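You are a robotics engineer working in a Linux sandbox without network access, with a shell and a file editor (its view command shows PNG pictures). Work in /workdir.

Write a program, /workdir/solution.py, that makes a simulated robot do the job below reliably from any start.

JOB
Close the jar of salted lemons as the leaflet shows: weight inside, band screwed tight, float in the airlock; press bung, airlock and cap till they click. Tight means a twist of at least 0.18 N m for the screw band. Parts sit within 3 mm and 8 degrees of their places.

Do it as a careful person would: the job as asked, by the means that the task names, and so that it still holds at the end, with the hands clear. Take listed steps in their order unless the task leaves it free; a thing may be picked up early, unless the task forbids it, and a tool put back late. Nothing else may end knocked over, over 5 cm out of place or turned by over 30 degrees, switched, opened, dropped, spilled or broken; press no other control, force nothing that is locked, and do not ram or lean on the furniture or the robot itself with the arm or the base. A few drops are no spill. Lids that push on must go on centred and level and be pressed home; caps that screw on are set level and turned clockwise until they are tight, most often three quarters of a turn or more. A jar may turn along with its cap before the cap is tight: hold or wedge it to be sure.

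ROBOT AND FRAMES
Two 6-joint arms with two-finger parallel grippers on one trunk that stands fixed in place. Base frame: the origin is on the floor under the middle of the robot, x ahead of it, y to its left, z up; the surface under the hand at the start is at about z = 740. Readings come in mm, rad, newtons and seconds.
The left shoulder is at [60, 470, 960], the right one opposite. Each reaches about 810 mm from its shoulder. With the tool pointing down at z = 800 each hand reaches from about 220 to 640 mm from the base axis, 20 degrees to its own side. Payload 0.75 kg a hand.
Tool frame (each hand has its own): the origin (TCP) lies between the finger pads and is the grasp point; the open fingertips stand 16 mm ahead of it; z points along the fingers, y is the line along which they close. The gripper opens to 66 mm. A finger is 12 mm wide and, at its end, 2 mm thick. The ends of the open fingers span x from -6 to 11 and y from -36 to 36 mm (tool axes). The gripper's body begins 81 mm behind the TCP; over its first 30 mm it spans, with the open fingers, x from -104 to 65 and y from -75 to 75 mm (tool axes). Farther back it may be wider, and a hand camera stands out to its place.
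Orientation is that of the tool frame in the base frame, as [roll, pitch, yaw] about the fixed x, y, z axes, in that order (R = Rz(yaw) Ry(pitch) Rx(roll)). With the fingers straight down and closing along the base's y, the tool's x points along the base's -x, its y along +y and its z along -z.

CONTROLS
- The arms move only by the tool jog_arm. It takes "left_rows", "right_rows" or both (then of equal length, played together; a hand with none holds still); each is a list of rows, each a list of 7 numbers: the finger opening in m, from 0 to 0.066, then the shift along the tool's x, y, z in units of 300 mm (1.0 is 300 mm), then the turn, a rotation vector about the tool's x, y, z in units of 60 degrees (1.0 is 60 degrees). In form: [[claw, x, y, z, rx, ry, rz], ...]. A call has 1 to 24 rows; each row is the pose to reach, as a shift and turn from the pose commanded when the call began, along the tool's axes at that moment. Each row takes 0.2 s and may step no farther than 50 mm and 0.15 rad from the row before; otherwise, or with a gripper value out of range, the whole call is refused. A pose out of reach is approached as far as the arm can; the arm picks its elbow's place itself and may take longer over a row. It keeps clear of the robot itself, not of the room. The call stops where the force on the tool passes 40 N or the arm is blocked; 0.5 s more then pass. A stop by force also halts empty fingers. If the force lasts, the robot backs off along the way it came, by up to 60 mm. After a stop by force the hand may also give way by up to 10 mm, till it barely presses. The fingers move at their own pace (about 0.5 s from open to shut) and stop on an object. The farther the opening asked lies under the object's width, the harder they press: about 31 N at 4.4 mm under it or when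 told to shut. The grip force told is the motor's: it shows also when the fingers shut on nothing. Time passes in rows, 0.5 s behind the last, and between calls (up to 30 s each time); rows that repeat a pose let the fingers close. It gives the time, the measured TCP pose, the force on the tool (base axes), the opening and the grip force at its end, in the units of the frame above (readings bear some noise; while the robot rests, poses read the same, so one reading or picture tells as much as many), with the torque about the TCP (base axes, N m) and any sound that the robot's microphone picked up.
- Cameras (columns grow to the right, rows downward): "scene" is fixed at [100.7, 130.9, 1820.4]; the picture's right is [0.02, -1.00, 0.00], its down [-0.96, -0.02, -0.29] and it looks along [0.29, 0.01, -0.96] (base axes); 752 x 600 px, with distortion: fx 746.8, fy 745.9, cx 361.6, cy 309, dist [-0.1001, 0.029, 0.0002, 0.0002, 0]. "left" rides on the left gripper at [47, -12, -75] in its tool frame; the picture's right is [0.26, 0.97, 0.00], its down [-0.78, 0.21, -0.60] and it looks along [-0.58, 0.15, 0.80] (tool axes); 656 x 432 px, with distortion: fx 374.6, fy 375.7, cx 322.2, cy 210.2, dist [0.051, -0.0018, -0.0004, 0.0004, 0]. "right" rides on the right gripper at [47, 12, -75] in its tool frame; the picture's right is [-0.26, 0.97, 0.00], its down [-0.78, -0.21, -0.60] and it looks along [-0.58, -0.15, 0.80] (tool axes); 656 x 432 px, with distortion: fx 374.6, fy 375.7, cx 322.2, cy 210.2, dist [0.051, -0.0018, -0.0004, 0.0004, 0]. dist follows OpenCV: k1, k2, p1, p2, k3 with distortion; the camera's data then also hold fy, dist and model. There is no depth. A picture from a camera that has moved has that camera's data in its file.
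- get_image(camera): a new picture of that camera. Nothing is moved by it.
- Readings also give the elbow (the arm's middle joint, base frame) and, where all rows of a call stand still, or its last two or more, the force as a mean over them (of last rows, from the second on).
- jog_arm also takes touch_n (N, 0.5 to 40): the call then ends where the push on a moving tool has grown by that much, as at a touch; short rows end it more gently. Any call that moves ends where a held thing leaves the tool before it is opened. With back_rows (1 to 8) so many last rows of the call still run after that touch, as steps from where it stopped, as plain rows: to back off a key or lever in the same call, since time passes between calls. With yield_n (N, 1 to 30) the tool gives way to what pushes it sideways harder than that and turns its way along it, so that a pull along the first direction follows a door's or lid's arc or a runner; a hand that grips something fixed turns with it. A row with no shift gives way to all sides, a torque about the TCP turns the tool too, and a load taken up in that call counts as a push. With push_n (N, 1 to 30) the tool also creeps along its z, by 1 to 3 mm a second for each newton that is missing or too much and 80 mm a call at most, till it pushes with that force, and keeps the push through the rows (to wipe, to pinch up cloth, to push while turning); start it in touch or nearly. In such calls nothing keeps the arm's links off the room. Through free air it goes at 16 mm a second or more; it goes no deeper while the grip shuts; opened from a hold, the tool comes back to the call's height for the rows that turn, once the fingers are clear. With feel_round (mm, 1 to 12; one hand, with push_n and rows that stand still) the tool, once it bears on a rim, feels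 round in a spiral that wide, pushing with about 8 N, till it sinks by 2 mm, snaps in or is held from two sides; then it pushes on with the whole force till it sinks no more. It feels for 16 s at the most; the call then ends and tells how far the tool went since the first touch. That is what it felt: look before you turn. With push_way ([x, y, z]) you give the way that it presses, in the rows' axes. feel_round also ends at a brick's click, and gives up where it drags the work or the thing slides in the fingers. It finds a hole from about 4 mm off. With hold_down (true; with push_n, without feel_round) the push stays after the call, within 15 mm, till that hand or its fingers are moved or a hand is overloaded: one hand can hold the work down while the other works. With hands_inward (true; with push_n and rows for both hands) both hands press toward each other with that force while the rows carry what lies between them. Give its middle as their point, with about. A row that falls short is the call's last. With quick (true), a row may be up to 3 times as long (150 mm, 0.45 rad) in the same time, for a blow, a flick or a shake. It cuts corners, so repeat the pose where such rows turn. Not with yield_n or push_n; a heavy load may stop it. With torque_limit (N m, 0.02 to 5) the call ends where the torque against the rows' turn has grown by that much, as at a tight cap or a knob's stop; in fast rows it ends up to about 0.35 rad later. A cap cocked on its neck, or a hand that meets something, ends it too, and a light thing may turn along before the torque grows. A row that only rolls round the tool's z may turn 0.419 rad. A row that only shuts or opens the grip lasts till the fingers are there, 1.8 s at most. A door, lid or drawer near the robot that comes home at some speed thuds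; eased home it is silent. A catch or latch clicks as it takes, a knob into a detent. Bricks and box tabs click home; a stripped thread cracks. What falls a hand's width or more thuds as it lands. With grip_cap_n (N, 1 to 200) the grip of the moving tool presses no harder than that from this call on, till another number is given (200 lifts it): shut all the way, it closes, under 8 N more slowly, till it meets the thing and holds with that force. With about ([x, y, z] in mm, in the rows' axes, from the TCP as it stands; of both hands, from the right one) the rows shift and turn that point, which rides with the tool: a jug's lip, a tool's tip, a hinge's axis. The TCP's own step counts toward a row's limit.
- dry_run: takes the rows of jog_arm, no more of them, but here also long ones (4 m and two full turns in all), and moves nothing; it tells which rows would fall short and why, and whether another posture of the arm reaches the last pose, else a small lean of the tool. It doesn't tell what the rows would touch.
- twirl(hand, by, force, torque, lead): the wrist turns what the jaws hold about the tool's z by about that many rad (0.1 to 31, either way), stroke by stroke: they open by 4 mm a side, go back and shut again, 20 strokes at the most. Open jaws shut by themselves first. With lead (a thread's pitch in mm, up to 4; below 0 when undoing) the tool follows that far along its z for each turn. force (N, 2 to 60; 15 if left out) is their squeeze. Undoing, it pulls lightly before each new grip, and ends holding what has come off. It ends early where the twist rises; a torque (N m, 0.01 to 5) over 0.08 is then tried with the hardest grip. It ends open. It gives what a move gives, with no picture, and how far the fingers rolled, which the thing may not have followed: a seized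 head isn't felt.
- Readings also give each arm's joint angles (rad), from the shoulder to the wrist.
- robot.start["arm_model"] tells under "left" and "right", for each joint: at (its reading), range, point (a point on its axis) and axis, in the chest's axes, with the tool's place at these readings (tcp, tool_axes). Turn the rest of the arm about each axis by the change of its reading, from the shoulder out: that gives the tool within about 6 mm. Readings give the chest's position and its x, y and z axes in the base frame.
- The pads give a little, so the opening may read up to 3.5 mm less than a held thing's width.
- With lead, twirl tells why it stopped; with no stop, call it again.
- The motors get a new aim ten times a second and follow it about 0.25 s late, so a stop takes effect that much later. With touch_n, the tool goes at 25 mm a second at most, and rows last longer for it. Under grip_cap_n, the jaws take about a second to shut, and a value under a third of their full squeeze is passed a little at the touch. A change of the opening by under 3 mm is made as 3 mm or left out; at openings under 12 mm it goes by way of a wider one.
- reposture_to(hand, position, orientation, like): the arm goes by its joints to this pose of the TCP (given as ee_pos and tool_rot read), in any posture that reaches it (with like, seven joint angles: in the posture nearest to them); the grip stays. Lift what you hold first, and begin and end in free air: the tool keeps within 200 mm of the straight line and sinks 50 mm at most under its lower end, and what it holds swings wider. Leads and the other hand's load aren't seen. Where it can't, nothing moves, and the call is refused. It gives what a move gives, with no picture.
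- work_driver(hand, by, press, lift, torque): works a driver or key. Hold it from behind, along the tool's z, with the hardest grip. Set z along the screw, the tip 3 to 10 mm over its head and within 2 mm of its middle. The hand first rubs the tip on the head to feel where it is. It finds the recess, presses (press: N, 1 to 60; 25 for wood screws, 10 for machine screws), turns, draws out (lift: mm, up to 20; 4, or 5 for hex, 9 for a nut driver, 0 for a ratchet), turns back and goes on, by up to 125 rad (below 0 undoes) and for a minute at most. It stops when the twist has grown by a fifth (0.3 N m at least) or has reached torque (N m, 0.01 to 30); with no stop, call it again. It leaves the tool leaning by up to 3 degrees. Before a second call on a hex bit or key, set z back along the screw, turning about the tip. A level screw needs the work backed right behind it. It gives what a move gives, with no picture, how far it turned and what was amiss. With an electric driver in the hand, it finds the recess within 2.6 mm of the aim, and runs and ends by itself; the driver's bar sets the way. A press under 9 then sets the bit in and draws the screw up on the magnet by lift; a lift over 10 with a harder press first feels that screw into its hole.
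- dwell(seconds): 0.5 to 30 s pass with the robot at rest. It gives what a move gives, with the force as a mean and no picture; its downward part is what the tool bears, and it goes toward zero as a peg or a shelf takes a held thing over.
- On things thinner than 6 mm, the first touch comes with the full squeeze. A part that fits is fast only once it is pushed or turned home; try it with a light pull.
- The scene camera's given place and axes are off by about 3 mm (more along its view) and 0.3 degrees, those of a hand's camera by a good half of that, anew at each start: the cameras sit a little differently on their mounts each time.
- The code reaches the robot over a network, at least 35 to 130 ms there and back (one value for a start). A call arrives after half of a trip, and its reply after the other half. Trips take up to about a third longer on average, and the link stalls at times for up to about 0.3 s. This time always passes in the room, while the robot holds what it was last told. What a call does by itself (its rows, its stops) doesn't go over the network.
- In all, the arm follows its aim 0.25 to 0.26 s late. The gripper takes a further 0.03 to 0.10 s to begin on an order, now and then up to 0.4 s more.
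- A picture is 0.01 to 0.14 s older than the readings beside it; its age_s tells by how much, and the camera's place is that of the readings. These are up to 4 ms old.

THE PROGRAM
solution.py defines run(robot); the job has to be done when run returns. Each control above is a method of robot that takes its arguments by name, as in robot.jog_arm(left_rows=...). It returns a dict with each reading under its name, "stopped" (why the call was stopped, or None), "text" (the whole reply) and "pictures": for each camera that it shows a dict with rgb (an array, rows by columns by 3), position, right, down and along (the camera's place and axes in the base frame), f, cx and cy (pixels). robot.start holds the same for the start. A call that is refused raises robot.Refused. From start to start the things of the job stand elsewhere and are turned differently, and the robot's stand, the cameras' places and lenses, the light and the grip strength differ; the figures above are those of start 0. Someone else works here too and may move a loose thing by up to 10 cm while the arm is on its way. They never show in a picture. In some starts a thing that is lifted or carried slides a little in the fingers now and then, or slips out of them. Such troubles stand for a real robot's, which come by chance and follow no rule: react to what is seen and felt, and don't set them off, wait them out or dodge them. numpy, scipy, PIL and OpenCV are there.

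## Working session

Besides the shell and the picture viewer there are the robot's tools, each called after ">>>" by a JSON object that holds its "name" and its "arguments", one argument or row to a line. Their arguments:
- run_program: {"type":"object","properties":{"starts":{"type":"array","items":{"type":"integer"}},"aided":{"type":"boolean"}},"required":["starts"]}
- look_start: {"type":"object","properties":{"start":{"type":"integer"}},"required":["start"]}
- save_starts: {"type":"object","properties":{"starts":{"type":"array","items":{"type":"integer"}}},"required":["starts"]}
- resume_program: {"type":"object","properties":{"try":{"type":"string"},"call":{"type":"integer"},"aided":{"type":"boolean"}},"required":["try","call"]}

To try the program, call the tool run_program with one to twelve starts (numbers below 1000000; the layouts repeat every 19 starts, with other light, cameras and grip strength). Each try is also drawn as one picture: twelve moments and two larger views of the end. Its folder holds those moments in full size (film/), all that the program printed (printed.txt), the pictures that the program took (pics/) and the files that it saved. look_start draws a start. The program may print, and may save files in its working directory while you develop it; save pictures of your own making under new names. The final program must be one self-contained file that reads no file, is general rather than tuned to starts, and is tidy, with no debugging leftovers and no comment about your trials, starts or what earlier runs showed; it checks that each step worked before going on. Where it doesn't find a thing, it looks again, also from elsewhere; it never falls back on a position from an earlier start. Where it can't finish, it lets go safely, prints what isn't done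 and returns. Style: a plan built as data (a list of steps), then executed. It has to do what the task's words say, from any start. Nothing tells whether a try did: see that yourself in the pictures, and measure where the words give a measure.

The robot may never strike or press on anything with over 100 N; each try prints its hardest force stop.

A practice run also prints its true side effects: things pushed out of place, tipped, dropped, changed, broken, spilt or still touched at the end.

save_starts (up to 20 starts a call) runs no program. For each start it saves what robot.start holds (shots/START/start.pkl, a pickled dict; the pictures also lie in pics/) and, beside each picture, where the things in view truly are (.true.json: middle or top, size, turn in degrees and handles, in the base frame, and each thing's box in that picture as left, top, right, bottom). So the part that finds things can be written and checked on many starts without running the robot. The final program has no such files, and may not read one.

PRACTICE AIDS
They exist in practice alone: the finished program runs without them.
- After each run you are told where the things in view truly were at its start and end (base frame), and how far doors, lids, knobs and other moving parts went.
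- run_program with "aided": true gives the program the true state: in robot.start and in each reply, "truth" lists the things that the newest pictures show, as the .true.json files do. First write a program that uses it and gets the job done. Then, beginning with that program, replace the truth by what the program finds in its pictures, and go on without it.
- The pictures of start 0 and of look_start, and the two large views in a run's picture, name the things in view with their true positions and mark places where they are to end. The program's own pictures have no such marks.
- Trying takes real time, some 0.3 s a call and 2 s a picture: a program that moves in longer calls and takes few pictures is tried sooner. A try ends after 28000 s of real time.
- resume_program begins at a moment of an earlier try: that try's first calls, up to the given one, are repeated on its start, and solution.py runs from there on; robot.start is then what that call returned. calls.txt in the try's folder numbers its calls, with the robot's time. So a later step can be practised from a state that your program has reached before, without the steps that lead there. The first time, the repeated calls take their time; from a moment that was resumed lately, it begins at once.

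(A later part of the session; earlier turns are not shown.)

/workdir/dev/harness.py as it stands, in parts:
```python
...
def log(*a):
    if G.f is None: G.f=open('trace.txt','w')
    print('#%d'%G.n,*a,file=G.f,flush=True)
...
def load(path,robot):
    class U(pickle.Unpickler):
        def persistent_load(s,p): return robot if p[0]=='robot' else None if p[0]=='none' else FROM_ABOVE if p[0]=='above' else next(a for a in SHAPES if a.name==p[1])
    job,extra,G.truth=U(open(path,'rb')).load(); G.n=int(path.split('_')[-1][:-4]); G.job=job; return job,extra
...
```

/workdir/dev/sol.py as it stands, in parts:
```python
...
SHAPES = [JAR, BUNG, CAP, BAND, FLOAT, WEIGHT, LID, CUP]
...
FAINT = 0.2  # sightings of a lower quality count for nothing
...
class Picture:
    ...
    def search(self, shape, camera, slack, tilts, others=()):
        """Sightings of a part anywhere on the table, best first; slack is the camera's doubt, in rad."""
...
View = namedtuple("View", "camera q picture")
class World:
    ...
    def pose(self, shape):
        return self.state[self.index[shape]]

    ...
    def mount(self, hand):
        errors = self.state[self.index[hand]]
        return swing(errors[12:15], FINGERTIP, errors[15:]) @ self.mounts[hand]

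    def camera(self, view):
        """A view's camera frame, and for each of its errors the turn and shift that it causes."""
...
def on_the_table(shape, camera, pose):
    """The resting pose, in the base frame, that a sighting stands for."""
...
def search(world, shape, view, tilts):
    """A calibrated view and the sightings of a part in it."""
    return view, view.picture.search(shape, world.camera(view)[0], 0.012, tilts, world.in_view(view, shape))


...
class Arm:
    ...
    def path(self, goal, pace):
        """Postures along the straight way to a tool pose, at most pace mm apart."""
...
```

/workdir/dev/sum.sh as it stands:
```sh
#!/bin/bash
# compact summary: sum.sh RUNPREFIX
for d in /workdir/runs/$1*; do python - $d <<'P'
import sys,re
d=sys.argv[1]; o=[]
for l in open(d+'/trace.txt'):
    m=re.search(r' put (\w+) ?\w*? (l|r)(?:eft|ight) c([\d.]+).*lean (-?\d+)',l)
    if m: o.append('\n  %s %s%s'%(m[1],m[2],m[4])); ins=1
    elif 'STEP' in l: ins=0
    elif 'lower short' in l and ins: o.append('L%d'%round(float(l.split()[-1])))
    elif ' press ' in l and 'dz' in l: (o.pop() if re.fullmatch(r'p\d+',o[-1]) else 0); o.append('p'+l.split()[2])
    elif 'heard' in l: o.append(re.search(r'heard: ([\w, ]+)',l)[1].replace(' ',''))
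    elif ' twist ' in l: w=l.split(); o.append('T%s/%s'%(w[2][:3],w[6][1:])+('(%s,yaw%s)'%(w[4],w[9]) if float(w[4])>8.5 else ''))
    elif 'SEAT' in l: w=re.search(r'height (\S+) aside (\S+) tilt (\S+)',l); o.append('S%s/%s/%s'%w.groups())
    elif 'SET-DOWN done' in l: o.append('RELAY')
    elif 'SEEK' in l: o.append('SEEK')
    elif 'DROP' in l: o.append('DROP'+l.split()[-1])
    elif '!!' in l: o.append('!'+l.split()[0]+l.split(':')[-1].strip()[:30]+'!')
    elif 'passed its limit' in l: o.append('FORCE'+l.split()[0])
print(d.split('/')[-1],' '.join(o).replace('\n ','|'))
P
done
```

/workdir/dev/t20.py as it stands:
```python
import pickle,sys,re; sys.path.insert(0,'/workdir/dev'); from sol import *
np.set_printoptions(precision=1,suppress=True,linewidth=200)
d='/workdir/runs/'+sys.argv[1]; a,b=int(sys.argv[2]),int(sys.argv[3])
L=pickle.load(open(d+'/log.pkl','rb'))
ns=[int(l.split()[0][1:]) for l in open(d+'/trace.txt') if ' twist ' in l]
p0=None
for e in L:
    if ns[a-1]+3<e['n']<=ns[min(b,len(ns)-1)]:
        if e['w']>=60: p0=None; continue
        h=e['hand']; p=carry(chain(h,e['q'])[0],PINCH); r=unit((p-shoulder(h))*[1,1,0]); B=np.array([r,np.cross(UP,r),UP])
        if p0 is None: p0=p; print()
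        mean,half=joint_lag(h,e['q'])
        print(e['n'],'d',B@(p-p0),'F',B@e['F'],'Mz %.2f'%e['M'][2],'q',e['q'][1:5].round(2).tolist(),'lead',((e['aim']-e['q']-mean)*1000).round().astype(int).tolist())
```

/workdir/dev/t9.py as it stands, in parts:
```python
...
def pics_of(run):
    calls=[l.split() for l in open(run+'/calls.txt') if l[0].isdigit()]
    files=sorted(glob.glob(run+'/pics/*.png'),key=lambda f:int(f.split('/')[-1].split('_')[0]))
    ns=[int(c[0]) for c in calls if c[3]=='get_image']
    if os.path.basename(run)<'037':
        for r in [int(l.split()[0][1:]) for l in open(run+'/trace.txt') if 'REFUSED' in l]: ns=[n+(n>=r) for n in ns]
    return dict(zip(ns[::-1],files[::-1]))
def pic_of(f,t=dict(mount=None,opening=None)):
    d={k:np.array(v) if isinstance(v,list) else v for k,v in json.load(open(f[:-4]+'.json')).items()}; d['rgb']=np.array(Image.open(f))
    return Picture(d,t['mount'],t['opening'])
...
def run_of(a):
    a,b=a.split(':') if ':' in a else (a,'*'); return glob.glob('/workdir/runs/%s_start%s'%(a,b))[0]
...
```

>>> {"name": "run_program", "arguments": {
  "starts": [1065,1084,1055],
  "aided": true
}}

```text
start 1065: the program ran to its end; ended at 1193 s after 905 calls; force stops 0; side effects: none; picture: runs/067_start1065/film.png
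truly, at the start (base frame, mm): lemon jar middle [552.0, 23.0, 807.0], turned -30.0 degrees; brown weight middle [491.0, 318.0, 751.0], turned -96.0 degrees; white jar lid middle [399.0, -183.0, 750.0], turned -96.0 degrees; orange float middle [489.0, -74.0, 756.0], turned -160.0 degrees; screw band middle [589.0, -180.0, 749.0], turned -173.0 degrees; red bung middle [431.0, 157.0, 750.0], turned -156.0 degrees; airlock cup middle [507.0, 175.0, 756.0], turned -124.0 degrees; green airlock cap middle [656.0, -305.0, 746.0], turned -111.0 degrees; airlock drainer middle [551.0, 208.0, 754.0], turned -86.0 degrees
truly, at the end (base frame, mm): lemon jar middle [550.0, 24.0, 807.0], turned -36.0 degrees; white jar lid middle [550.0, 25.0, 879.0], turned 167.0 degrees; orange float middle [550.0, 25.0, 926.0], turned 4.0 degrees; screw band middle [550.0, 24.0, 872.0], turned -11.0 degrees; red bung middle [550.0, 25.0, 889.0], turned -75.0 degrees; airlock cup middle [550.0, 25.0, 915.0], turned 97.0 degrees; green airlock cap middle [550.0, 25.0, 943.0], turned -51.0 degrees; green pizza box lid flap middle [380.0, -745.0, 741.0], turned to 0.0 degrees (shut 90.0, open 0.0)
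truly, parts that move: green pizza box lid flap turns from 90 (shut) to 0 (open) degrees: 0 at the start, 0 to 0 on the way, 0 at the end; green pizza box lid turns from 90 (shut) to 0 (open) degrees: 0 at the start, 0 to 0 on the way, 0 at the end; green pizza box left lid wing turns from 90 (shut) to 0 (open) degrees: 0 at the start, 0 to 0 on the way, 0 at the end
#40 place the weight: stopped in row 1 (left hand): the held thing left the tool; the commanded pose is now the measured one
#57 place the weight: the weight isn't where it was
#76 place the weight: the weight isn't where it was
#93 place the weight: the weight isn't where it was
#111 place the weight: the weight isn't where it was
#128 place the weight: the weight isn't where it was
#176 place the weight: the weight isn't where it was
#294 place the lid: the lid isn't where it was
#753 place the float: the float isn't where it was
#803 place the float: the arm doesn't reach there

start 1084: the program ran to its end; ended at 785 s after 628 calls; force stops 0; side effects: none; picture: runs/067_start1084/film.png
truly, at the start (base frame, mm): lemon jar middle [552.0, 23.0, 807.0], turned -30.0 degrees; brown weight middle [491.0, 318.0, 751.0], turned -96.0 degrees; white jar lid middle [399.0, -183.0, 750.0], turned -96.0 degrees; orange float middle [489.0, -74.0, 756.0], turned -160.0 degrees; screw band middle [589.0, -180.0, 749.0], turned -173.0 degrees; red bung middle [431.0, 157.0, 750.0], turned -156.0 degrees; airlock cup middle [507.0, 175.0, 756.0], turned -124.0 degrees; green airlock cap middle [656.0, -305.0, 746.0], turned -111.0 degrees; airlock drainer middle [551.0, 208.0, 754.0], turned -86.0 degrees
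truly, at the end (base frame, mm): lemon jar middle [550.0, 24.0, 807.0], turned -34.0 degrees; white jar lid middle [550.0, 24.0, 879.0], turned -176.0 degrees; screw band middle [550.0, 24.0, 872.0], turned -6.0 degrees; red bung middle [550.0, 24.0, 890.0], turned -75.0 degrees; airlock cup middle [550.0, 24.0, 915.0], turned 128.0 degrees; green airlock cap middle [550.0, 24.0, 943.0], turned -41.0 degrees; green pizza box lid flap middle [380.0, -745.0, 741.0], turned to 0.0 degrees (shut 90.0, open 0.0)
truly, parts that move: green pizza box lid flap turns from 90 (shut) to 0 (open) degrees: 0 at the start, 0 to 0 on the way, 0 at the end
#26 place the weight: the weight isn't where it was

start 1055: the program ran to its end; ended at 721 s after 587 calls; force stops 0; side effects: none; picture: runs/067_start1055/film.png
truly, at the start (base frame, mm): lemon jar middle [527.0, 100.0, 807.0], turned -32.0 degrees; brown weight middle [363.0, 184.0, 751.0], turned 16.0 degrees; white jar lid middle [455.0, -185.0, 750.0], turned 92.0 degrees; orange float middle [564.0, -107.0, 756.0], turned 157.0 degrees; screw band middle [484.0, -47.0, 749.0], turned -166.0 degrees; red bung middle [397.0, 122.0, 750.0], turned 170.0 degrees; airlock cup middle [314.0, 152.0, 756.0], turned -104.0 degrees; green airlock cap middle [567.0, -218.0, 746.0], turned -31.0 degrees; airlock drainer middle [530.0, 280.0, 754.0], turned -90.0 degrees; leaflet middle [711.0, 60.0, 873.0], turned -90.0 degrees
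truly, at the end (base frame, mm): lemon jar middle [523.0, 101.0, 807.0], turned -39.0 degrees; white jar lid middle [523.0, 101.0, 879.0], turned 95.0 degrees; screw band middle [523.0, 101.0, 872.0], turned -63.0 degrees; airlock cup middle [523.0, 101.0, 915.0], turned -132.0 degrees; green airlock cap middle [523.0, 101.0, 943.0], turned 9.0 degrees; green pizza box lid flap middle [330.0, -695.0, 741.0], turned to 0.0 degrees (shut 90.0, open 0.0); airlock drainer middle [530.0, 280.0, 754.0], turned -90.0 degrees
truly, parts that move: green pizza box lid flap turns from 90 (shut) to 0 (open) degrees: 0 at the start, 0 to 0 on the way, 0 at the end
#446 place the float: the float isn't where it was
```

```bash
cd /workdir; sh dev/sum.sh 067 | cut -c1-800; python dev/t20.py 067_start1065 5 9 | tail -32
```

```text
067_start1055 | weight l-25 L0 S107.2/0.6/2.2 | lid r48 L1 S128.6/0.7/0.2 | band l-33 L5 L-1 L0 S128.1/0.9/0.3 T2.0/.14 T2.1/.13 T2.0/.14 T2.1/.15(8.54,yaw-32.0) T1.1/.41(9.70,yaw-36.0) T0.0/.51(9.77,yaw-39.0) S122.4/0.7/0.5 | bung l15 L1 L0 p8 S139.7/0.6/0.6 p16 snap p18 S138.2/0.9/0.7 | airlock l-69 L-2 L0 p12 snap p14 S143.0/0.6/1.1 RELAY !#446the float isn't where it was! SEEK | float l48 L1 S168.9/3.1/2.7 RELAY | cap l24 L-3 S197.5/0.8/1.2 p6 snap p8 S194.1/1.3/3.8
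067_start1065 | weight l-40 thud !#40the held thing left the tool; ! SEEK !#57the weight isn't where it was! SEEK !#76the weight isn't where it was! SEEK !#93the weight isn't where it was! SEEK !#111the weight isn't where it was! SEEK !#128the weight isn't where it was! SEEK RELAY !#176the weight isn't where it was! SEEK | weight r-39 L2 S107.4/0.6/1.0 !#294the lid isn't where it was! SEEK | lid r-40 L2 S129.4/1.6/0.3 | band r-41 L-2 L1 S128.0/0.5/0.5 T0.9/.21 T1.0/.20 T1.0/.17 T1.0/.21 T1.0/.17 T1.0/.19 T1.0/.20 T1.0/.18 T1.0/.17(8.99,yaw-30.0) T0.3/.81(9.35,yaw-32.0) T0.2/.51(9.63,yaw-36.0) S123.0/1.4/0.4 | bung l32 L0 L0 p8 S140.0/0.1/0.4 p14 snap p16 S138.7/0.5/0.5 RELAY | airlock l-90 L-2 L-1 p14 snap p16 S143.6/0.4/0.4 !#753the float isn't where it was! SEEK | float r50 L-3 !#803the 
067_start1084 !#26the weight isn't where it was! SEEK | weight l-33 L-2 S106.4/1.1/0.5 | lid r-40 L1 S129.8/2.6/0.2 | band r-40 L7 L2 L-2 L1 S129.0/1.2/0.7 T1.3/.23 T1.2/.20 T1.3/.19 T1.2/.19 T1.3/.15 T1.2/.20 T1.3/.16(9.07,yaw-30.0) T0.4/.43(9.56,yaw-31.0) T0.1/.45(9.74,yaw-33.0) S122.4/1.2/0.4 | bung l32 L0 L-1 p8 S140.0/0.7/0.3 p14 snap p16 S138.4/0.7/0.1 RELAY | airlock l-90 L0 L-1 p12 snap p14 S143.6/0.7/0.3 | float l48 L0 L-3 S167.9/1.3/0.5 | cap r47 L-1 S195.9/0.6/0.8 p4 snap p6 S196.0/1.2/1.1

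521 d [0. 0. 0.] F [-0.8 -0.5  3.5] Mz 0.03 q [0.96, 0.76, -0.65, 1.06] lead [-4, 17, 3, 4, 3, 8]
522 d [ 0.1  0.5 -0.3] F [-4.   1.3 11.8] Mz -0.08 q [0.96, 0.77, -0.65, 1.06] lead [-3, 39, 18, 24, 12, 4]
523 d [-0.2  0.5 -0.8] F [20.6 -3.7  8.5] Mz 0.17 q [0.86, 0.95, -0.6, 0.86] lead [-4, 18, 22, 20, 2, -10]
524 d [-0.5  0.5 -1.5] F [15.  -2.1  9.4] Mz 0.20 q [0.8, 1.06, -0.48, 0.71] lead [-5, 18, 28, 18, -6, -18]
525 d [-0.6  0.6 -2.1] F [13.6 -2.5 10.3] Mz 0.10 q [0.77, 1.13, -0.26, 0.6] lead [-2, 22, 23, 16, 3, -14]
526 d [-0.9  0.3 -2.7] F [16.5 -0.2 10. ] Mz 0.01 q [0.76, 1.15, 0.06, 0.56] lead [1, 24, 19, 10, 11, -2]
527 d [-1.1  0.5 -3.3] F [-14.9  -0.4   9.9] Mz 0.18 q [0.78, 1.11, 0.33, 0.63] lead [4, 38, 8, 10, 13, -1]
528 d [-0.9  0.3 -3.2] F [-8.8 -0.4  7.4] Mz 0.12 q [0.78, 1.11, 0.34, 0.64] lead [4, 24, 9, 2, 3, 2]

541 d [0. 0. 0.] F [-18.8   2.8   2.9] Mz -0.24 q [0.96, 0.76, -0.65, 1.07] lead [0, 13, 10, 1, -7, 4]
542 d [ 0.   0.2 -0.2] F [ 8.2 -2.7 16.8] Mz 0.29 q [0.96, 0.76, -0.65, 1.07] lead [1, 39, 25, 20, 4, 2]
543 d [-0.3  0.3 -0.9] F [17.2 -3.3  9.1] Mz 0.18 q [0.86, 0.95, -0.6, 0.87] lead [-4, 17, 29, 19, -4, -15]
544 d [-0.5  0.5 -1.6] F [13.  -2.6  9.4] Mz 0.15 q [0.8, 1.06, -0.49, 0.71] lead [-4, 19, 28, 21, -4, -23]
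545 d [-0.7  0.4 -2.3] F [12.2 -1.7 10.1] Mz 0.11 q [0.76, 1.13, -0.26, 0.6] lead [-2, 23, 23, 20, 4, -16]
546 d [-1.   0.4 -3. ] F [14.   0.2 10.8] Mz 0.07 q [0.75, 1.15, 0.05, 0.57] lead [3, 26, 18, 9, 14, 2]
547 d [-1.4  0.5 -3.8] F [-17.2  -0.6   9.5] Mz 0.10 q [0.78, 1.1, 0.33, 0.64] lead [5, 38, 7, 8, 10, -4]
548 d [-1.4  0.4 -3.7] F [-6.9 -0.3  6.6] Mz 0.06 q [0.78, 1.1, 0.34, 0.64] lead [5, 24, 9, -3, 2, 3]

561 d [0. 0. 0.] F [ 2.7 -0.6  3.8] Mz 0.21 q [0.96, 0.76, -0.65, 1.06] lead [3, 16, 7, 1, 1, -2]
562 d [-0.2  0.5  0.1] F [-4.5  1.7 11.3] Mz -0.17 q [0.96, 0.77, -0.65, 1.06] lead [4, 40, 21, 19, 9, -4]
563 d [-0.4  0.3 -0.4] F [19.1 -4.3  8.7] Mz 0.17 q [0.86, 0.95, -0.6, 0.86] lead [-3, 19, 23, 17, 0, -8]
564 d [-0.6  0.4 -1.1] F [12.8 -3.3  9.4] Mz 0.10 q [0.8, 1.07, -0.48, 0.7] lead [-4, 21, 22, 17, -1, -11]
565 d [-1.   0.3 -1.8] F [11.3 -1.   8.9] Mz 0.12 q [0.76, 1.13, -0.25, 0.59] lead [-1, 25, 18, 14, 7, -7]
566 d [-1.   0.2 -2.3] F [10.5  0.2  9.8] Mz 0.01 q [0.76, 1.15, 0.06, 0.56] lead [3, 26, 17, 8, 16, 6]
567 d [-0.7  0.1 -3.2] F [-16.3  -0.2  10.5] Mz 0.17 q [0.78, 1.11, 0.35, 0.63] lead [6, 38, 5, -1, 17, 4]
568 d [-1.  -0.1 -3.2] F [-17.5  -0.2   5.1] Mz 0.05 q [0.78, 1.11, 0.35, 0.63] lead [4, 25, 5, 1, 3, 0]

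582 d [0. 0. 0.] F [-0.7 -0.8  4.1] Mz 0.12 q [0.96, 0.76, -0.65, 1.07] lead [1, 15, 6, 3, -5, -2]
583 d [-0.1  0.6 -0.1] F [-0.1 -0.1 16.5] Mz 0.23 q [0.96, 0.76, -0.65, 1.07] lead [2, 43, 27, 27, 4, -2]
584 d [-0.4  0.4 -0.9] F [16.6 -3.3 11.7] Mz 0.28 q [0.87, 0.94, -0.59, 0.88] lead [-4, 23, 38, 20, -10, -14]
585 d [-0.8  0.9 -2.2] F [13.2 -3.1 13.1] Mz 0.81 q [0.8, 1.07, -0.47, 0.7] lead [-2, 30, 25, 19, 5, -48]
```

```bash
cd /workdir; sed -n '/^#3[0-9] /,/^#19[0-9] /p' runs/067_start1065/trace.txt | grep -vE "move z|travel|est-truth" | cut -c1-190 | head -90; cat dev/t9.py | head -30
```

```text
#31     lower short -0.0
#32   grip width 12.3
#34   see weight q0.60 sh0.63 d [ 0.4  0.2 -0.3] tilt [-0.1  0.3 -0.1] rng 103
#34  put weight left c0.3 w14 lean -40 head 160 open 30 q[ 0.8  0.8  1.1 -0.5  0.7 -2.4]
#35 reposture_to REFUSED it found no way there; nothing moved
#36 reposture_to REFUSED it found no way there; nothing moved
#40 TRUE-MOVE orange float [489.0, -74.0, 756.0] -> [523.0, -246.0, 749.0]
#40 EVENT jog_arm stopped in row 1 (left hand): the held thing left the tool ['heard: thud']
#40 !! place the weight: stopped in row 1 (left hand): the held thing left the tool; the commanded pose is now the measured one
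#41 TRUE-MOVE orange float [523.0, -246.0, 749.0] -> [531.0, -253.0, 749.0]
#42 STEP place weight
#42 SEEK weight
#51 FOUND weight [ 378.6 -133.2  750.1   -0.    -0.    -1. ] [379.0, -127.0, 751.0]
#51  take weight right c0.5 w40 lean -128 head 40 open 56 q[ 1.2  0.9  1.5 -0.9  1.3  2.4]
#56 TRUE-MOVE white jar lid [399.0, -183.0, 750.0] -> [396.0, -238.0, 750.0]
#57   see weight NONE
#57 !! place the weight: the weight isn't where it was
#58 STEP place weight
#58 SEEK weight
#69 FOUND weight [ 378.6 -132.1  750.1   -0.    -0.    -1. ] [379.0, -127.0, 751.0]
#69  take weight left c0.7 w40 lean -128 head 40 open 56 q[ 1.2  1.   1.2 -1.3  0.4  1.6]
#76   see weight NONE
#76 !! place the weight: the weight isn't where it was
#77 STEP place weight
#77 SEEK weight
#87 FOUND weight [ 378.4 -131.7  750.1   -0.    -0.    -1. ] [379.0, -127.0, 751.0]
#87  take weight right c1.5 w40 lean -128 head 30 open 56 q[ 1.2  0.8  1.6 -1.   1.2  2.4]
#93   see weight NONE
#93 !! place the weight: the weight isn't where it was
#94 STEP place weight
#94 SEEK weight
#105 FOUND weight [ 378.9 -130.6  750.1   -0.    -0.    -1. ] [379.0, -127.0, 751.0]
#105  take weight left c1.7 w40 lean -128 head 40 open 56 q[ 1.2  1.   1.2 -1.3  0.4  1.6]
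#111   see weight NONE
#111 !! place the weight: the weight isn't where it was
#112 STEP place weight
#112 SEEK weight
#122 FOUND weight [ 379.5 -130.2  750.1   -0.    -0.    -1. ] [379.0, -127.0, 751.0]
#122  take weight right c2.5 w40 lean -128 head 30 open 56 q[ 1.2  0.9  1.6 -1.1  1.2  2.4]
#128   see weight NONE
#128 !! place the weight: the weight isn't where it was
#129 STEP place weight
#129 SEEK weight
#140 FOUND weight [ 379.7 -129.6  750.2   -0.    -0.    -1. ] [379.0, -127.0, 751.0]
#140  take weight right c0.2 w40 lean 136 head 210 open 56 q[ 1.2  0.8  1.6 -0.9  1.1 -0.9]
#146   see weight q0.67 sh1.00 d [-7.5  1.9  0.9] tilt [6.2 0.7 5.2] rng 124
#148   see weight q0.64 sh1.00 d [-1.8 -0.6  2.7] tilt [ 1.  -0.5  0.9] rng 119
#151     lower short -0.0
#152   grip width 38.2
#154   see weight q0.62 sh0.91 d [-1.2 -0.6  3.2] tilt [ 3.8 -0.2  3.4] rng 104
#154 SET-DOWN weight
#156 reposture_to REFUSED it found no way there; nothing moved
#157 reposture_to REFUSED it found no way there; nothing moved
#161   see weight q0.47 sh0.90 d [ 0.4  0.5 -1.9] tilt [-3.4 -0.6 -3. ] rng 102
#166 TRUE-MOVE brown weight [431.0, -3.0, 760.0] -> [450.0, -3.0, 760.0]
#166 SET-DOWN done
#166  take weight left c1.1 w14 lean -40 head 140 open 30 q[ 0.8  0.8  1.8 -0.5 -0.5 -0.5]
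#174   see weight q0.32 sh0.36 d [12.  -2.4  8.7] tilt [ 5.1 -2.5  4.9] rng 119
#176   see weight NONE
#176 !! place the weight: the weight isn't where it was
#177 STEP place weight
#177 SEEK weight
"""big overlay of tracks: run n..."""
from dv import *
import re,glob,json
from PIL import Image
def pics_of(run):
    calls=[l.split() for l in open(run+'/calls.txt') if l[0].isdigit()]
    files=sorted(glob.glob(run+'/pics/*.png'),key=lambda f:int(f.split('/')[-1].split('_')[0]))
    ns=[int(c[0]) for c in calls if c[3]=='get_image']
    if os.path.basename(run)<'037':
        for r in [int(l.split()[0][1:]) for l in open(run+'/trace.txt') if 'REFUSED' in l]: ns=[n+(n>=r) for n in ns]
    return dict(zip(ns[::-1],files[::-1]))
def pic_of(f,t=dict(mount=None,opening=None)):
    d={k:np.array(v) if isinstance(v,list) else v for k,v in json.load(open(f[:-4]+'.json')).items()}; d['rgb']=np.array(Image.open(f))
    return Picture(d,t['mount'],t['opening'])
SH={s.name:s for s in SHAPES}
def shape_of(t):
    sh=copy(SH[t['shape']]); sh.squash=t.get('squash',np.eye(3)); return sh
def run_of(a):
    a,b=a.split(':') if ':' in a else (a,'*'); return glob.glob('/workdir/runs/%s_start%s'%(a,b))[0]
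if __name__=='__main__':
  out=[]; S=440
  for arg in sys.argv[1:]:
    if arg[0]=='r': run=run_of(arg[1:]); P=pics_of(run); T=pickle.load(open(run+'/tracks.pkl','rb')); continue
    if arg[0]=='p':
        im=np.array(Image.open(P[int(arg[1:])])); out.append(cv2.resize(im,(S,int(S*im.shape[0]/im.shape[1])),interpolation=cv2.INTER_AREA)); continue
    for t in T:
      if arg in (str(t['n']),'%d%s'%(t['n'],t['shape'][-3:])):
        pic=pic_of(P[t['n']],t); sh=shape_of(t); oth=[(SH[a],b) for a,b in t['others']]
        r=pic.track(sh,t['exp'],t['cov'],oth) if not t['r'] or os.environ.get('RE') else Sighting(*(t["r"]+(3,))[:5]); pose=r.pose if r else t['exp']
        u=pic.project(pose[:3]); rr=(sh.size*1.15+4)*pic.focal[0]/pose[2]; k=S/2/rr
```

```bash
cd /workdir/dev; python t9.py r067:1065 p57 57 p76 76 146 174 p176 176; cd ..; grep -E "^(3[3-9]|4[01]) " runs/067_start1065/calls.txt; grep -E "^#(3[4-9]|40) " runs/067_start1065/trace.txt | cut -c1-150
```

```text
33 50.1 s jog_arm
34 50.3 s get_image
35 52.0 s reposture_to
36 54.5 s reposture_to
37 56.1 s reposture_to
38 57.6 s reposture_to
39 58.6 s reposture_to
40 59.6 s jog_arm
41 61.9 s jog_arm
#34   see weight q0.60 sh0.63 d [ 0.4  0.2 -0.3] tilt [-0.1  0.3 -0.1] rng 103
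#34  put weight left c0.3 w14 lean -40 head 160 open 30 q[ 0.8  0.8  1.1 -0.5  0.7 -2.4]
#35 reposture_to REFUSED it found no way there; nothing moved
#36 reposture_to REFUSED it found no way there; nothing moved
#39   travel left gap 29 [ 0.9  0.8  1.  -0.5  0.9 -2.3]
#40 TRUE-MOVE orange float [489.0, -74.0, 756.0] -> [523.0, -246.0, 749.0]
#40 EVENT jog_arm stopped in row 1 (left hand): the held thing left the tool ['heard: thud']
#40 !! place the weight: stopped in row 1 (left hand): the held thing left the tool; the commanded pose is now the measured one
```

View /workdir/tmp/v.png

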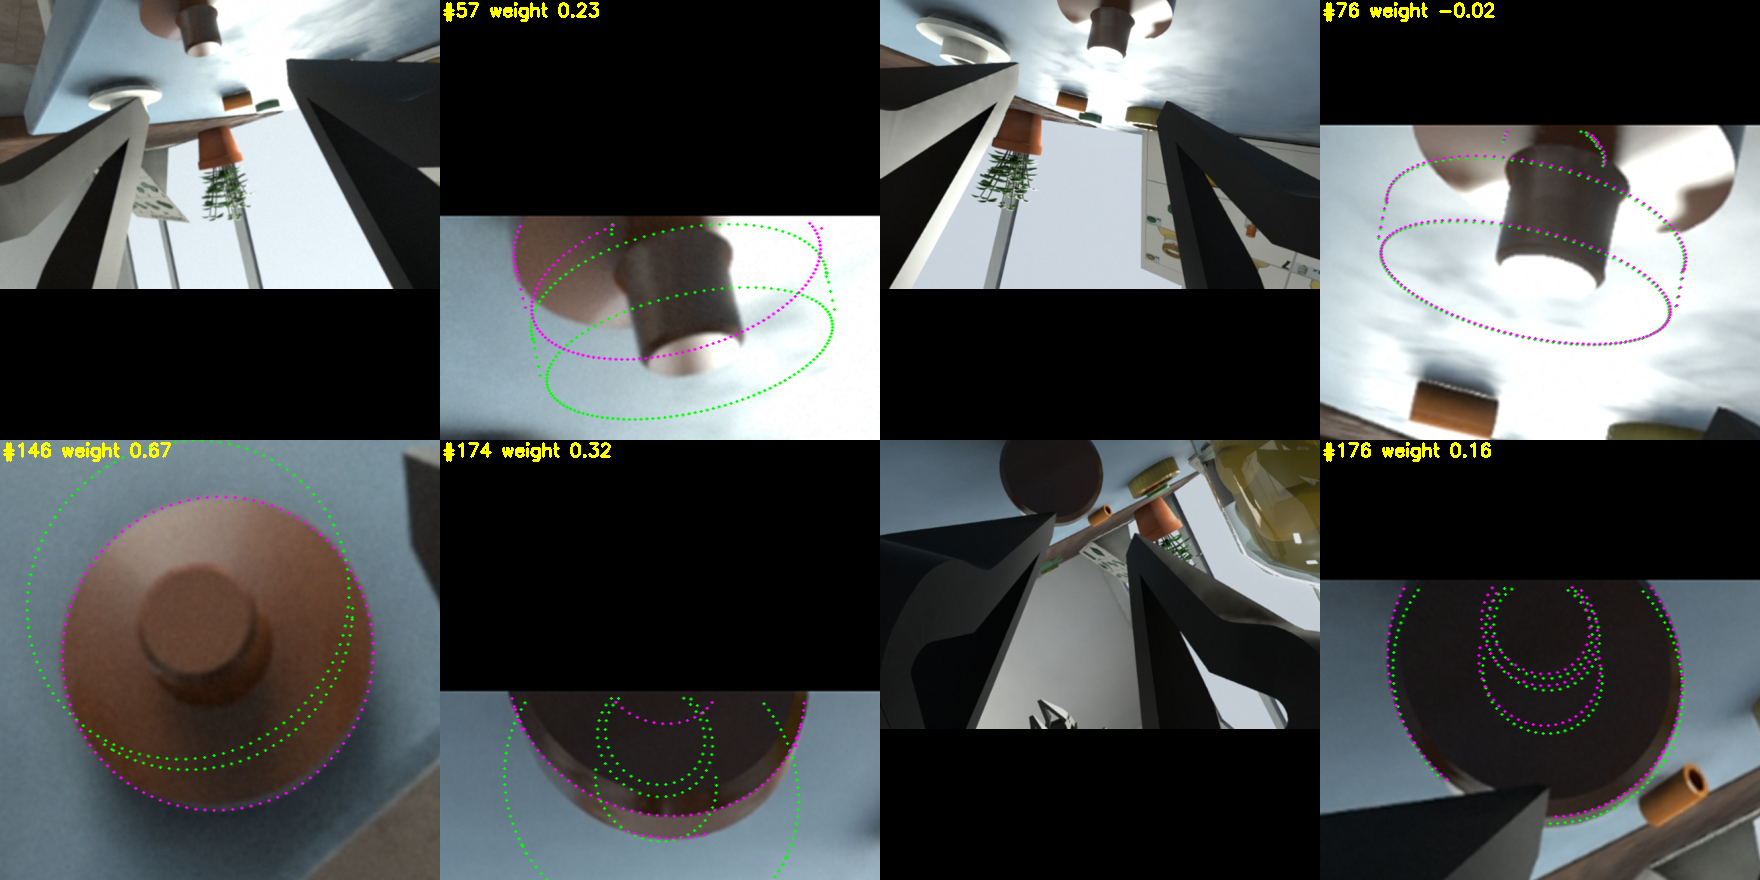

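```bash
cd /workdir/dev; cat > t21.py <<'E'
"""redo searches offline: run state shape n..."""
from t9 import *
import harness
def views_of(run,n0,ns):
    job,_=harness.load('%s/state_%d.pkl'%(run,n0),None); P=pics_of(run); L=pickle.load(open(run+'/log.pkl','rb')); out=[]
    for n in ns:
        if n not in P: continue
        cam=P[n][:-4].split('_')[-1]
        if cam=='scene': out.append((n,View(cam,None,pic_of(P[n])))); continue
        e=[e for e in L if e['hand']==cam and e['n']<=n][-1]
        out.append((n,View(cam,e['q'],pic_of(P[n],dict(mount=job.world.mount(cam),opening=e['w'])))))
    return job,out
if __name__=='__main__':
    run=run_of(sys.argv[1]); sh=[s for s in SHAPES if s.name.endswith(sys.argv[3])][0]
    job,views=views_of(run,int(sys.argv[2]),range(int(sys.argv[4]),int(sys.argv[5])+1))
    for n,v in views:
        _,S=search(job.world,sh,v,sh.rests); cam=job.world.camera(v)[0]
        print(n,v.camera,' | '.join('q%.2f e%.1f t%d %s'%(s.quality,s.edges,np.degrees(np.arccos(p[5])),p[:2].round()) for s in S[:4] for p in [on_the_table(sh,cam,s.pose)]))
E
python t21.py 067:1065 42 weight 42 76;  python t21.py 067:1065 42 weight 177 195; grep -E "^#(17[7-9]|1[89][0-9]|2[0-9][0-9]) " ../runs/067_start1065/trace.txt | grep -vE "move z|travel|est-truth|see |short|REFUSED" | cut -c1-150
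```

```text
44 scene q0.54 e1.7 t180 [ 377. -124.] | q0.51 e1.7 t133 [ 379. -127.] | q0.51 e1.7 t133 [ 378. -128.] | q0.36 e3.2 t133 [ 650. -401.]
47 right q0.47 e2.0 t180 [ 374. -133.] | q0.46 e3.5 t0 [ 378. -130.] | q0.42 e2.0 t133 [ 379. -130.] | q0.42 e2.0 t133 [ 379. -130.]
51 right q0.50 e2.0 t180 [ 381. -134.] | q0.50 e3.5 t0 [ 379. -130.] | q0.48 e2.0 t133 [ 379. -130.] | q0.42 e2.0 t133 [ 377. -129.]
57 right q0.26 e3.9 t0 [ 375. -127.] | q0.23 e1.7 t90 [ 323. -274.] | q0.21 e3.2 t180 [ 635. -442.] | q0.21 e1.3 t133 [ 372. -473.]
61 scene q0.56 e1.7 t133 [ 379. -127.] | q0.55 e1.7 t180 [ 377. -124.] | q0.54 e1.7 t133 [ 379. -128.] | q0.50 e3.3 t133 [ 647. -401.]
65 right q0.49 e2.0 t180 [ 374. -133.] | q0.45 e3.5 t0 [ 379. -130.] | q0.43 e2.0 t133 [ 379. -130.] | q0.43 e2.0 t133 [ 379. -130.]
69 right q0.52 e2.0 t180 [ 382. -134.] | q0.49 e3.4 t0 [ 379. -130.] | q0.46 e2.0 t133 [ 378. -128.] | q0.41 e2.0 t133 [ 377. -129.]
76 left q0.29 e3.2 t180 [ 598. -405.] | q0.27 e3.1 t180 [ 597. -412.] | q0.27 e1.6 t180 [ 413. -384.] | q0.20 e1.9 t90 [ 449. -199.]
180 scene q0.44 e2.7 t90 [451.  -5.] | q0.35 e3.1 t133 [ 384. -401.] | q0.27 e3.1 t133 [ 682. -398.] | q0.27 e3.1 t133 [ 631. -397.]
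184 right q0.32 e4.5 t90 [449.  -9.] | q0.29 e2.0 t133 [452.  -2.] | q0.27 e3.3 t133 [454.  -1.] | q0.24 e3.3 t90 [449.   4.]
190 left q0.41 e3.6 t90 [448.  -5.] | q0.27 e2.7 t180 [ 613. -398.] | q0.20 e1.7 t133 [ 633. -410.] | q0.19 e3.3 t90 [449.  -6.]
193 left q0.24 e1.3 t133 [442. 157.] | q0.22 e1.3 t90 [442. 157.] | q0.21 e1.4 t180 [439. 161.] | q0.15 e2.3 t90 [427. 167.]
195 left q0.17 e2.8 t90 [432. 160.] | q0.13 e2.8 t90 [437. 152.] | q0.12 e1.9 t133 [435. 151.] | q0.07 e1.8 t0 [429. 154.]
#177 STEP place weight
#177 SEEK weight
#247 FOUND weight [451.7 -14.1 760.   -0.   -1.    0. ] [450.0, -3.0, 760.0]
#247  take weight right c0.3 w14 lean -40 head 200 open 30 q[ 0.7  0.8  1.6 -1.3 -0.5  0.4]
#259   grip width 12.3
#261  put weight right c1.0 w14 lean -39 head 210 open 30 q[ 0.9  0.9  0.9 -0.3  0.7 -2.7]
#288 SEAT weight height 107.4 aside 0.6 tilt 1.0 [553.0, 24.0, 855.0]
#288 STEP place lid
#288  take lid right c0.1 w25 lean -40 head 320 open 41 q[0.4 0.8 1.5 0.6 1.2 0.8]
#294 !! place the lid: the lid isn't where it was
#295 STEP place lid
#295 SEEK lid
```

```bash
cd /workdir; grep -E "^#(7[5-9][0-9]|8[0-5][0-9]) " runs/067_start1065/trace.txt | grep -vE "est-truth|see band|see lid|see jar|see bung" | cut -c1-150 | sed -n '1,75p' | grep -vE "^#(76|77)" ; cat dev/t_search.py
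```

```text
#751   travel left gap 25 [ 1.   1.   0.9 -0.5  0.7  0.8]
#752     move z44.2 off [ 0.8 -1.2  1.9] F [-7.  10.5  5. ]
#753   see float NONE
#753 !! place the float: the float isn't where it was
#754     move z116.1 off [ 0.2  0.4 -1.3] F [ 0.7 -2.  -8. ]
#754 STEP place float
#754 SEEK float
#756   travel left gap 42 [ 0.1 -0.5  2.1 -0.   1.5 -0.2]
#759   travel right gap 39 [ 0.4  0.6  1.4 -0.   1.1 -0.4]
#780 reposture_to REFUSED it found no way there; nothing moved
#780 reposture_to REFUSED it found no way there; nothing moved
#781 reposture_to REFUSED it found no way there; nothing moved
#783 reposture_to REFUSED it found no way there; nothing moved
#783 reposture_to REFUSED it found no way there; nothing moved
#786   travel right gap 25 [0.8 0.7 1.  0.1 0.6 1.1]
#787     move z267.1 off [0.2 0.1 0.9] F [-4.4 -3.4  1.4]
#788   see airlock cup q0.58 sh0.97 d [ 0.3  0.4 -0.5] tilt [0.5 0.4 0.3] rng 170
#789     move z264.7 off [-0.1 -0.3  1.2] F [1.2 1.1 5. ]
#790   see airlock cup q0.58 sh0.98 d [ 0.2  0.1 -0.3] tilt [0.2 0.3 0.2] rng 169
#791   travel right gap 27 [ 0.8  0.7  1.   0.1  0.6 -0.2]
#792     move z254.2 off [-0.1  0.6  2.7] F [1.1 1.9 5.3]
#793     move z242.2 off [ 0.2 -0.1 -1.1] F [2.4 2.6 4. ]
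#794   see float q0.62 sh0.75 d [-1.2  0.1  0.9] tilt [ 1.6  0.6 -1.8] rng 104
#795     move z236.9 off [ 0.4 -0.1  2.7] F [-14.9 -14.2  -2.2]
#796     move z236.9 off [ 1.3 -0.   2.1] F [-1.2 -1.3  3.2]
#798     move z227.9 off [ 0.4 -0.   2.2] F [ 0.8 -0.3  3.6]
#799     move z225.7 off [ 0.4 -1.  -1.1] F [1.9 1.5 5.3]
#799     lower short -3.2
#800   see float q0.57 sh0.72 d [-3.3 -0.3 -1.3] tilt [10.7  1.  -9.2] rng 104
#801     move z209.9 off [0.6 0.3 0.7] F [-15.8 -16.   -4.8]
#802     move z210.7 off [0.6 0.7 0.3] F [-16.7 -16.7  -4.2]
#803 !! place the float: the arm doesn't reach there
#804     move z279.4 off [-1.6  0.9 -2.7] F [17.  17.3  2.5]
#804 STEP place float
#804 SEEK float
#805   travel right gap 66 [ 0.2 -0.5  2.1 -0.   1.5 -0.2]
#808   travel right gap 64 [ 0.4 -0.   1.8  0.   1.4  0.4]
#810   travel right gap 61 [0.9 0.3 1.3 0.1 1.5 0.9]
#812   travel right gap 143 [ 0.9 -0.   1.8 -0.   1.2 -0.1]
#814   travel right gap 112 [ 0.5  0.5  1.1 -0.   1.6 -1.4]
#816   travel right gap 50 [ 0.2 -0.5  2.1 -0.   1.5 -0.2]
#818   travel left gap 158 [ 0.4 -0.1  1.8  0.   1.5  0.4]
#820   travel left gap 153 [0.9 0.3 1.3 0.1 1.6 0.9]
#822   travel left gap 143 [ 0.8 -0.   1.8 -0.   1.2 -0.1]
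#824   travel left gap 144 [ 0.4  0.5  1.1 -0.   1.6 -1.4]
#826   travel left gap 159 [ 0.1 -0.5  2.1 -0.   1.5 -0.2]
#827   travel right gap 53 [ 0.8  0.5  1.2 -0.   0.8  0. ]
#828   travel right gap 77 [ 0.8  0.6  0.9  0.   1.  -0.1]
#829   see airlock cup q0.46 sh0.54 d [ 0.2 -0.5 -0.1] tilt [-0.4  0.2  0.3] rng 206
#829   see float q0.65 sh0.45 d [ 0.4 -0.1  3.8] tilt [-3.2  1.1  2.4] rng 202
#829 SEAT float height 166.6 aside 1.8 tilt 4.2 [550.0, 25.0, 926.0]
#829 STEP place cap
#829  take cap right c0.5 w38 lean 48 head 340 open 54 q[ 0.5  0.9  1.4 -1.3  0.6  1.9]
#832   travel right gap 25 [ 0.5  0.8  1.4 -1.3  0.6  1.8]
#833     move z25.0 off [ 0.3  1.  -0.1] F [-9.6 -4.9  6.5]
#834   see cap q0.31 sh0.78 d [0.2 2.8 1.6] tilt [ 0.1  1.  -0. ] rng 105
#835     move z20.9 off [0.  0.3 0.4] F [-11.5  -5.4   5.4]
#836   see cap q0.30 sh0.89 d [ 0.6  0.2 -1.9] tilt [-0.6  0.2  0.6] rng 100
import sys; sys.path.insert(0,'/workdir/dev')
import os; os.environ['OMP_NUM_THREADS']='1'; os.environ['OPENBLAS_NUM_THREADS']='1'
from sol import *; from data import survey; import time
cv2.setNumThreads(1)
NAMES={JAR:'lemon jar',WEIGHT:'brown weight',LID:'white jar lid',FLOAT:'orange float',BAND:'screw band',BUNG:'red bung',CUP:'airlock cup',CAP:'green airlock cap'}
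for s in range(19,38):
    st,L,th=survey(s); d=L[0]['r']['pictures']['scene']; pic=Picture(d); C=camera_frame(d); o=[]; t0=time.time()
    for sh in SHAPES:
        S=pic.search(sh,C,.005,sh is CUP); t=np.array(th[NAMES[sh]]['centre']) if NAMES[sh] in th else np.zeros(3)
        e=[np.linalg.norm((carry(C,a.pose[:3])-t)[:2]) for a in S]
        good=max([a.quality for a,b in zip(S,e) if b<12],default=0); bad=max([a.quality for a,b in zip(S,e) if b>=12],default=0)
        o.append('%s %2d/%2d%s'%(sh.name[-4:],good*100,bad*100,'!' if bad>=good else ' '))
    print(s,' '.join(o),'%.1fs'%(time.time()-t0))
```

```bash
cd /workdir/dev; cat > t22.py <<'E'
"""collect the close views of all seeks with raw scores per hypothesis"""
import os; os.environ['OMP_NUM_THREADS']='1'; os.environ['OPENBLAS_NUM_THREADS']='1'
from t21 import *
cv2.setNumThreads(1)
out=[]; part=int(sys.argv[1])
for run in sorted(glob.glob('/workdir/runs/0[4-6]*'))[part::2]:
    if not os.path.exists(run+'/log.pkl') or os.path.basename(run)<'043': continue
    states=sorted(int(f.split('_')[-1][:-4]) for f in glob.glob(run+'/state_*.pkl'))
    for l in open(run+'/trace.txt'):
        m=re.match(r'#(\d+) FOUND ([a-z ]+) \[(.*?)\] (.*)',l)
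        if not m or m[2]=='jar': continue
        n=int(m[1]); sh=SH[m[2]]; pose=np.array(m[3].split(),float)
        try:
            P=pics_of(run); ns=[k for k in sorted(P) if k<=n][-2:]
            job,views=views_of(run,max(s for s in states if s<=n),ns)
            rows=[]
            for k,v in views:
                _,S=search(job.world,sh,v,sh.rests); cam=job.world.camera(v)[0]
                rows.append([(s.quality,s.edges,on_the_table(sh,cam,s.pose)) for s in S if np.linalg.norm(on_the_table(sh,cam,s.pose)[:2]-pose[:2])<20])
            out.append((os.path.basename(run),n,sh.name,pose,m[4],ns,rows))
        except Exception as e: print(run,n,repr(e)[:80])
pickle.dump(out,open('/workdir/tmp/seeks%d.pkl'%part,'wb')); print(len(out))
E
(python t22.py 0 & python t22.py 1; wait) 2>&1 | tail -12
```

```text
36
39
```

```bash
cd /workdir/dev; cat > t23.py <<'E'
from sol import *; import pickle
D=pickle.load(open('/workdir/tmp/seeks0.pkl','rb'))+pickle.load(open('/workdir/tmp/seeks1.pkl','rb'))
def winner(rows,f):
    c=[]
    for r in rows:
        for q,e,p in r:
            s=0
            for r2 in rows:
                near=[f(q2,e2) for q2,e2,p2 in r2 if q2>FAINT and np.linalg.norm(p2[:3]-p[:3])<12 and p2[3:]@p[3:]>.9]
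                s+=max(near,default=0)
            c.append((s,p))
    c.sort(key=lambda a:-a[0]); 
    if not c: return None,0,None
    b=c[0]; o=[a for a in c if a[1][3:]@b[1][3:]<.9]
    return b[1],(o[0][0]/b[0] if o else 0),(o[0][1] if o else None)
T=lambda p: '-' if p is None else '%d/%d'%(round(np.degrees(np.arccos(p[5]))),np.degrees(np.arctan2(p[4],p[3])) if abs(p[5])<.99 else 0)
old=lambda q,e:(q-FAINT)**2
def lin(base): return lambda q,e: max(0,(FAINT+(q-FAINT)/np.sqrt(e/3)-base))*e
for run,n,name,pose,truth,ns,rows in sorted(D,key=lambda d:(d[2],d[0],d[1])):
    w=[winner(rows,f) for f in (old,lin(.2),lin(.3))]
    if max(a[1] for a in w)>.6 or len({T(a[0]) for a in w})>1: print(run[:3],run[9:],n,name[-6:],truth[-7:],' '.join('%s(%s %.2f)'%(T(a[0]),T(a[2]),a[1]) for a in w))
E
python t23.py
```

```text
052 82 216 band  749.0] 0/0(180/0 0.55) 0/0(180/0 0.79) 0/0(180/0 0.71)
053 83 276 band  749.0] 180/0(0/0 0.64) 180/0(0/0 0.85) 180/0(0/0 0.76)
052 82 384 bung  750.0] 0/0(180/0 0.25) 0/0(180/0 0.62) 0/0(180/0 0.41)
053 81 375 bung  750.0] 0/0(180/0 0.34) 0/0(180/0 0.71) 0/0(180/0 0.53)
053 83 544 bung  750.0] 0/0(180/0 0.26) 0/0(180/0 0.64) 0/0(180/0 0.44)
054 88 257 bung  751.0] 90/-104(90/75 0.40) 90/-104(90/75 0.60) 90/-104(90/75 0.43)
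052 80 942 cap  746.0] 0/0(180/0 0.50) 0/0(180/0 0.84) 0/0(180/0 0.66)
052 80 1104 cap  746.0] 0/0(180/0 0.50) 0/0(180/0 0.84) 0/0(180/0 0.66)
052 80 1269 cap  746.0] 0/0(180/0 0.52) 0/0(180/0 0.86) 0/0(180/0 0.68)
052 80 1436 cap  756.0] 0/0(90/166 0.94) 90/166(0/0 0.97) 0/0(90/166 1.00)
052 82 602 cap  759.0] 0/0(180/0 0.77) 0/0(180/0 0.88) 0/0(180/0 0.82)
052 82 648 cap  746.0] 0/0(180/0 0.61) 0/0(180/0 0.94) 0/0(180/0 0.78)
053 83 813 cap  746.0] 0/0(180/0 0.63) 0/0(180/0 0.95) 0/0(180/0 0.79)
053 85 497 cap  746.0] 0/0(180/0 0.46) 0/0(180/0 0.82) 0/0(180/0 0.60)
054 86 499 cap  746.0] 0/0(180/0 0.59) 0/0(180/0 0.92) 0/0(180/0 0.76)
054 94 631 cap  759.0] 90/-95(90/83 0.90) 90/-95(90/83 0.95) 90/-95(90/83 0.93)
066 1024 490 cap  746.0] 0/0(180/0 0.57) 0/0(180/0 0.90) 0/0(180/0 0.72)
052 80 527 float  756.0] 0/0(180/0 0.53) 0/0(180/0 0.86) 0/0(180/0 0.73)
053 80 494 float  756.0] 0/0(180/0 0.56) 0/0(180/0 0.88) 0/0(180/0 0.76)
053 81 557 float  749.0] 90/-112(90/66 0.82) 90/-112(90/66 0.90) 90/-112(90/66 0.87)
053 83 708 float  749.0] 90/-52(90/126 0.74) 90/-52(90/126 0.86) 90/-52(90/126 0.82)
064 56 441 float  756.0] 0/0(180/0 0.65) 0/0(180/0 0.93) 0/0(180/0 0.83)
067 1055 460 float  756.0] 0/0(180/0 0.42) 0/0(180/0 0.78) 0/0(180/0 0.58)
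067 1065 764 float  749.0] 90/-133(90/46 0.72) 90/-133(90/46 0.85) 90/-133(90/46 0.80)
052 82 129 lid  750.0] 0/0(180/0 0.51) 0/0(180/0 0.64) 0/0(180/0 0.61)
053 83 123 lid  758.0] 0/0(139/-75 0.81) 0/0(139/-75 0.80) 0/0(139/-75 0.81)
053 83 138 lid  758.0] 0/0(139/-76 0.93) 0/0(139/-76 0.85) 0/0(139/-76 0.89)Traceback (most recent call last):
  File "/workdir/dev/t23.py", line 20, in <module>
    w=[winner(rows,f) for f in (old,lin(.2),lin(.3))]
       ~~~~~~^^^^^^^^
  File "/workdir/dev/t23.py", line 15, in winner
    return b[1],(o[0][0]/b[0] if o else 0),(o[0][1] if o else None)
                 ~~~~~~~^~~~~
ZeroDivisionError: division by zero
```

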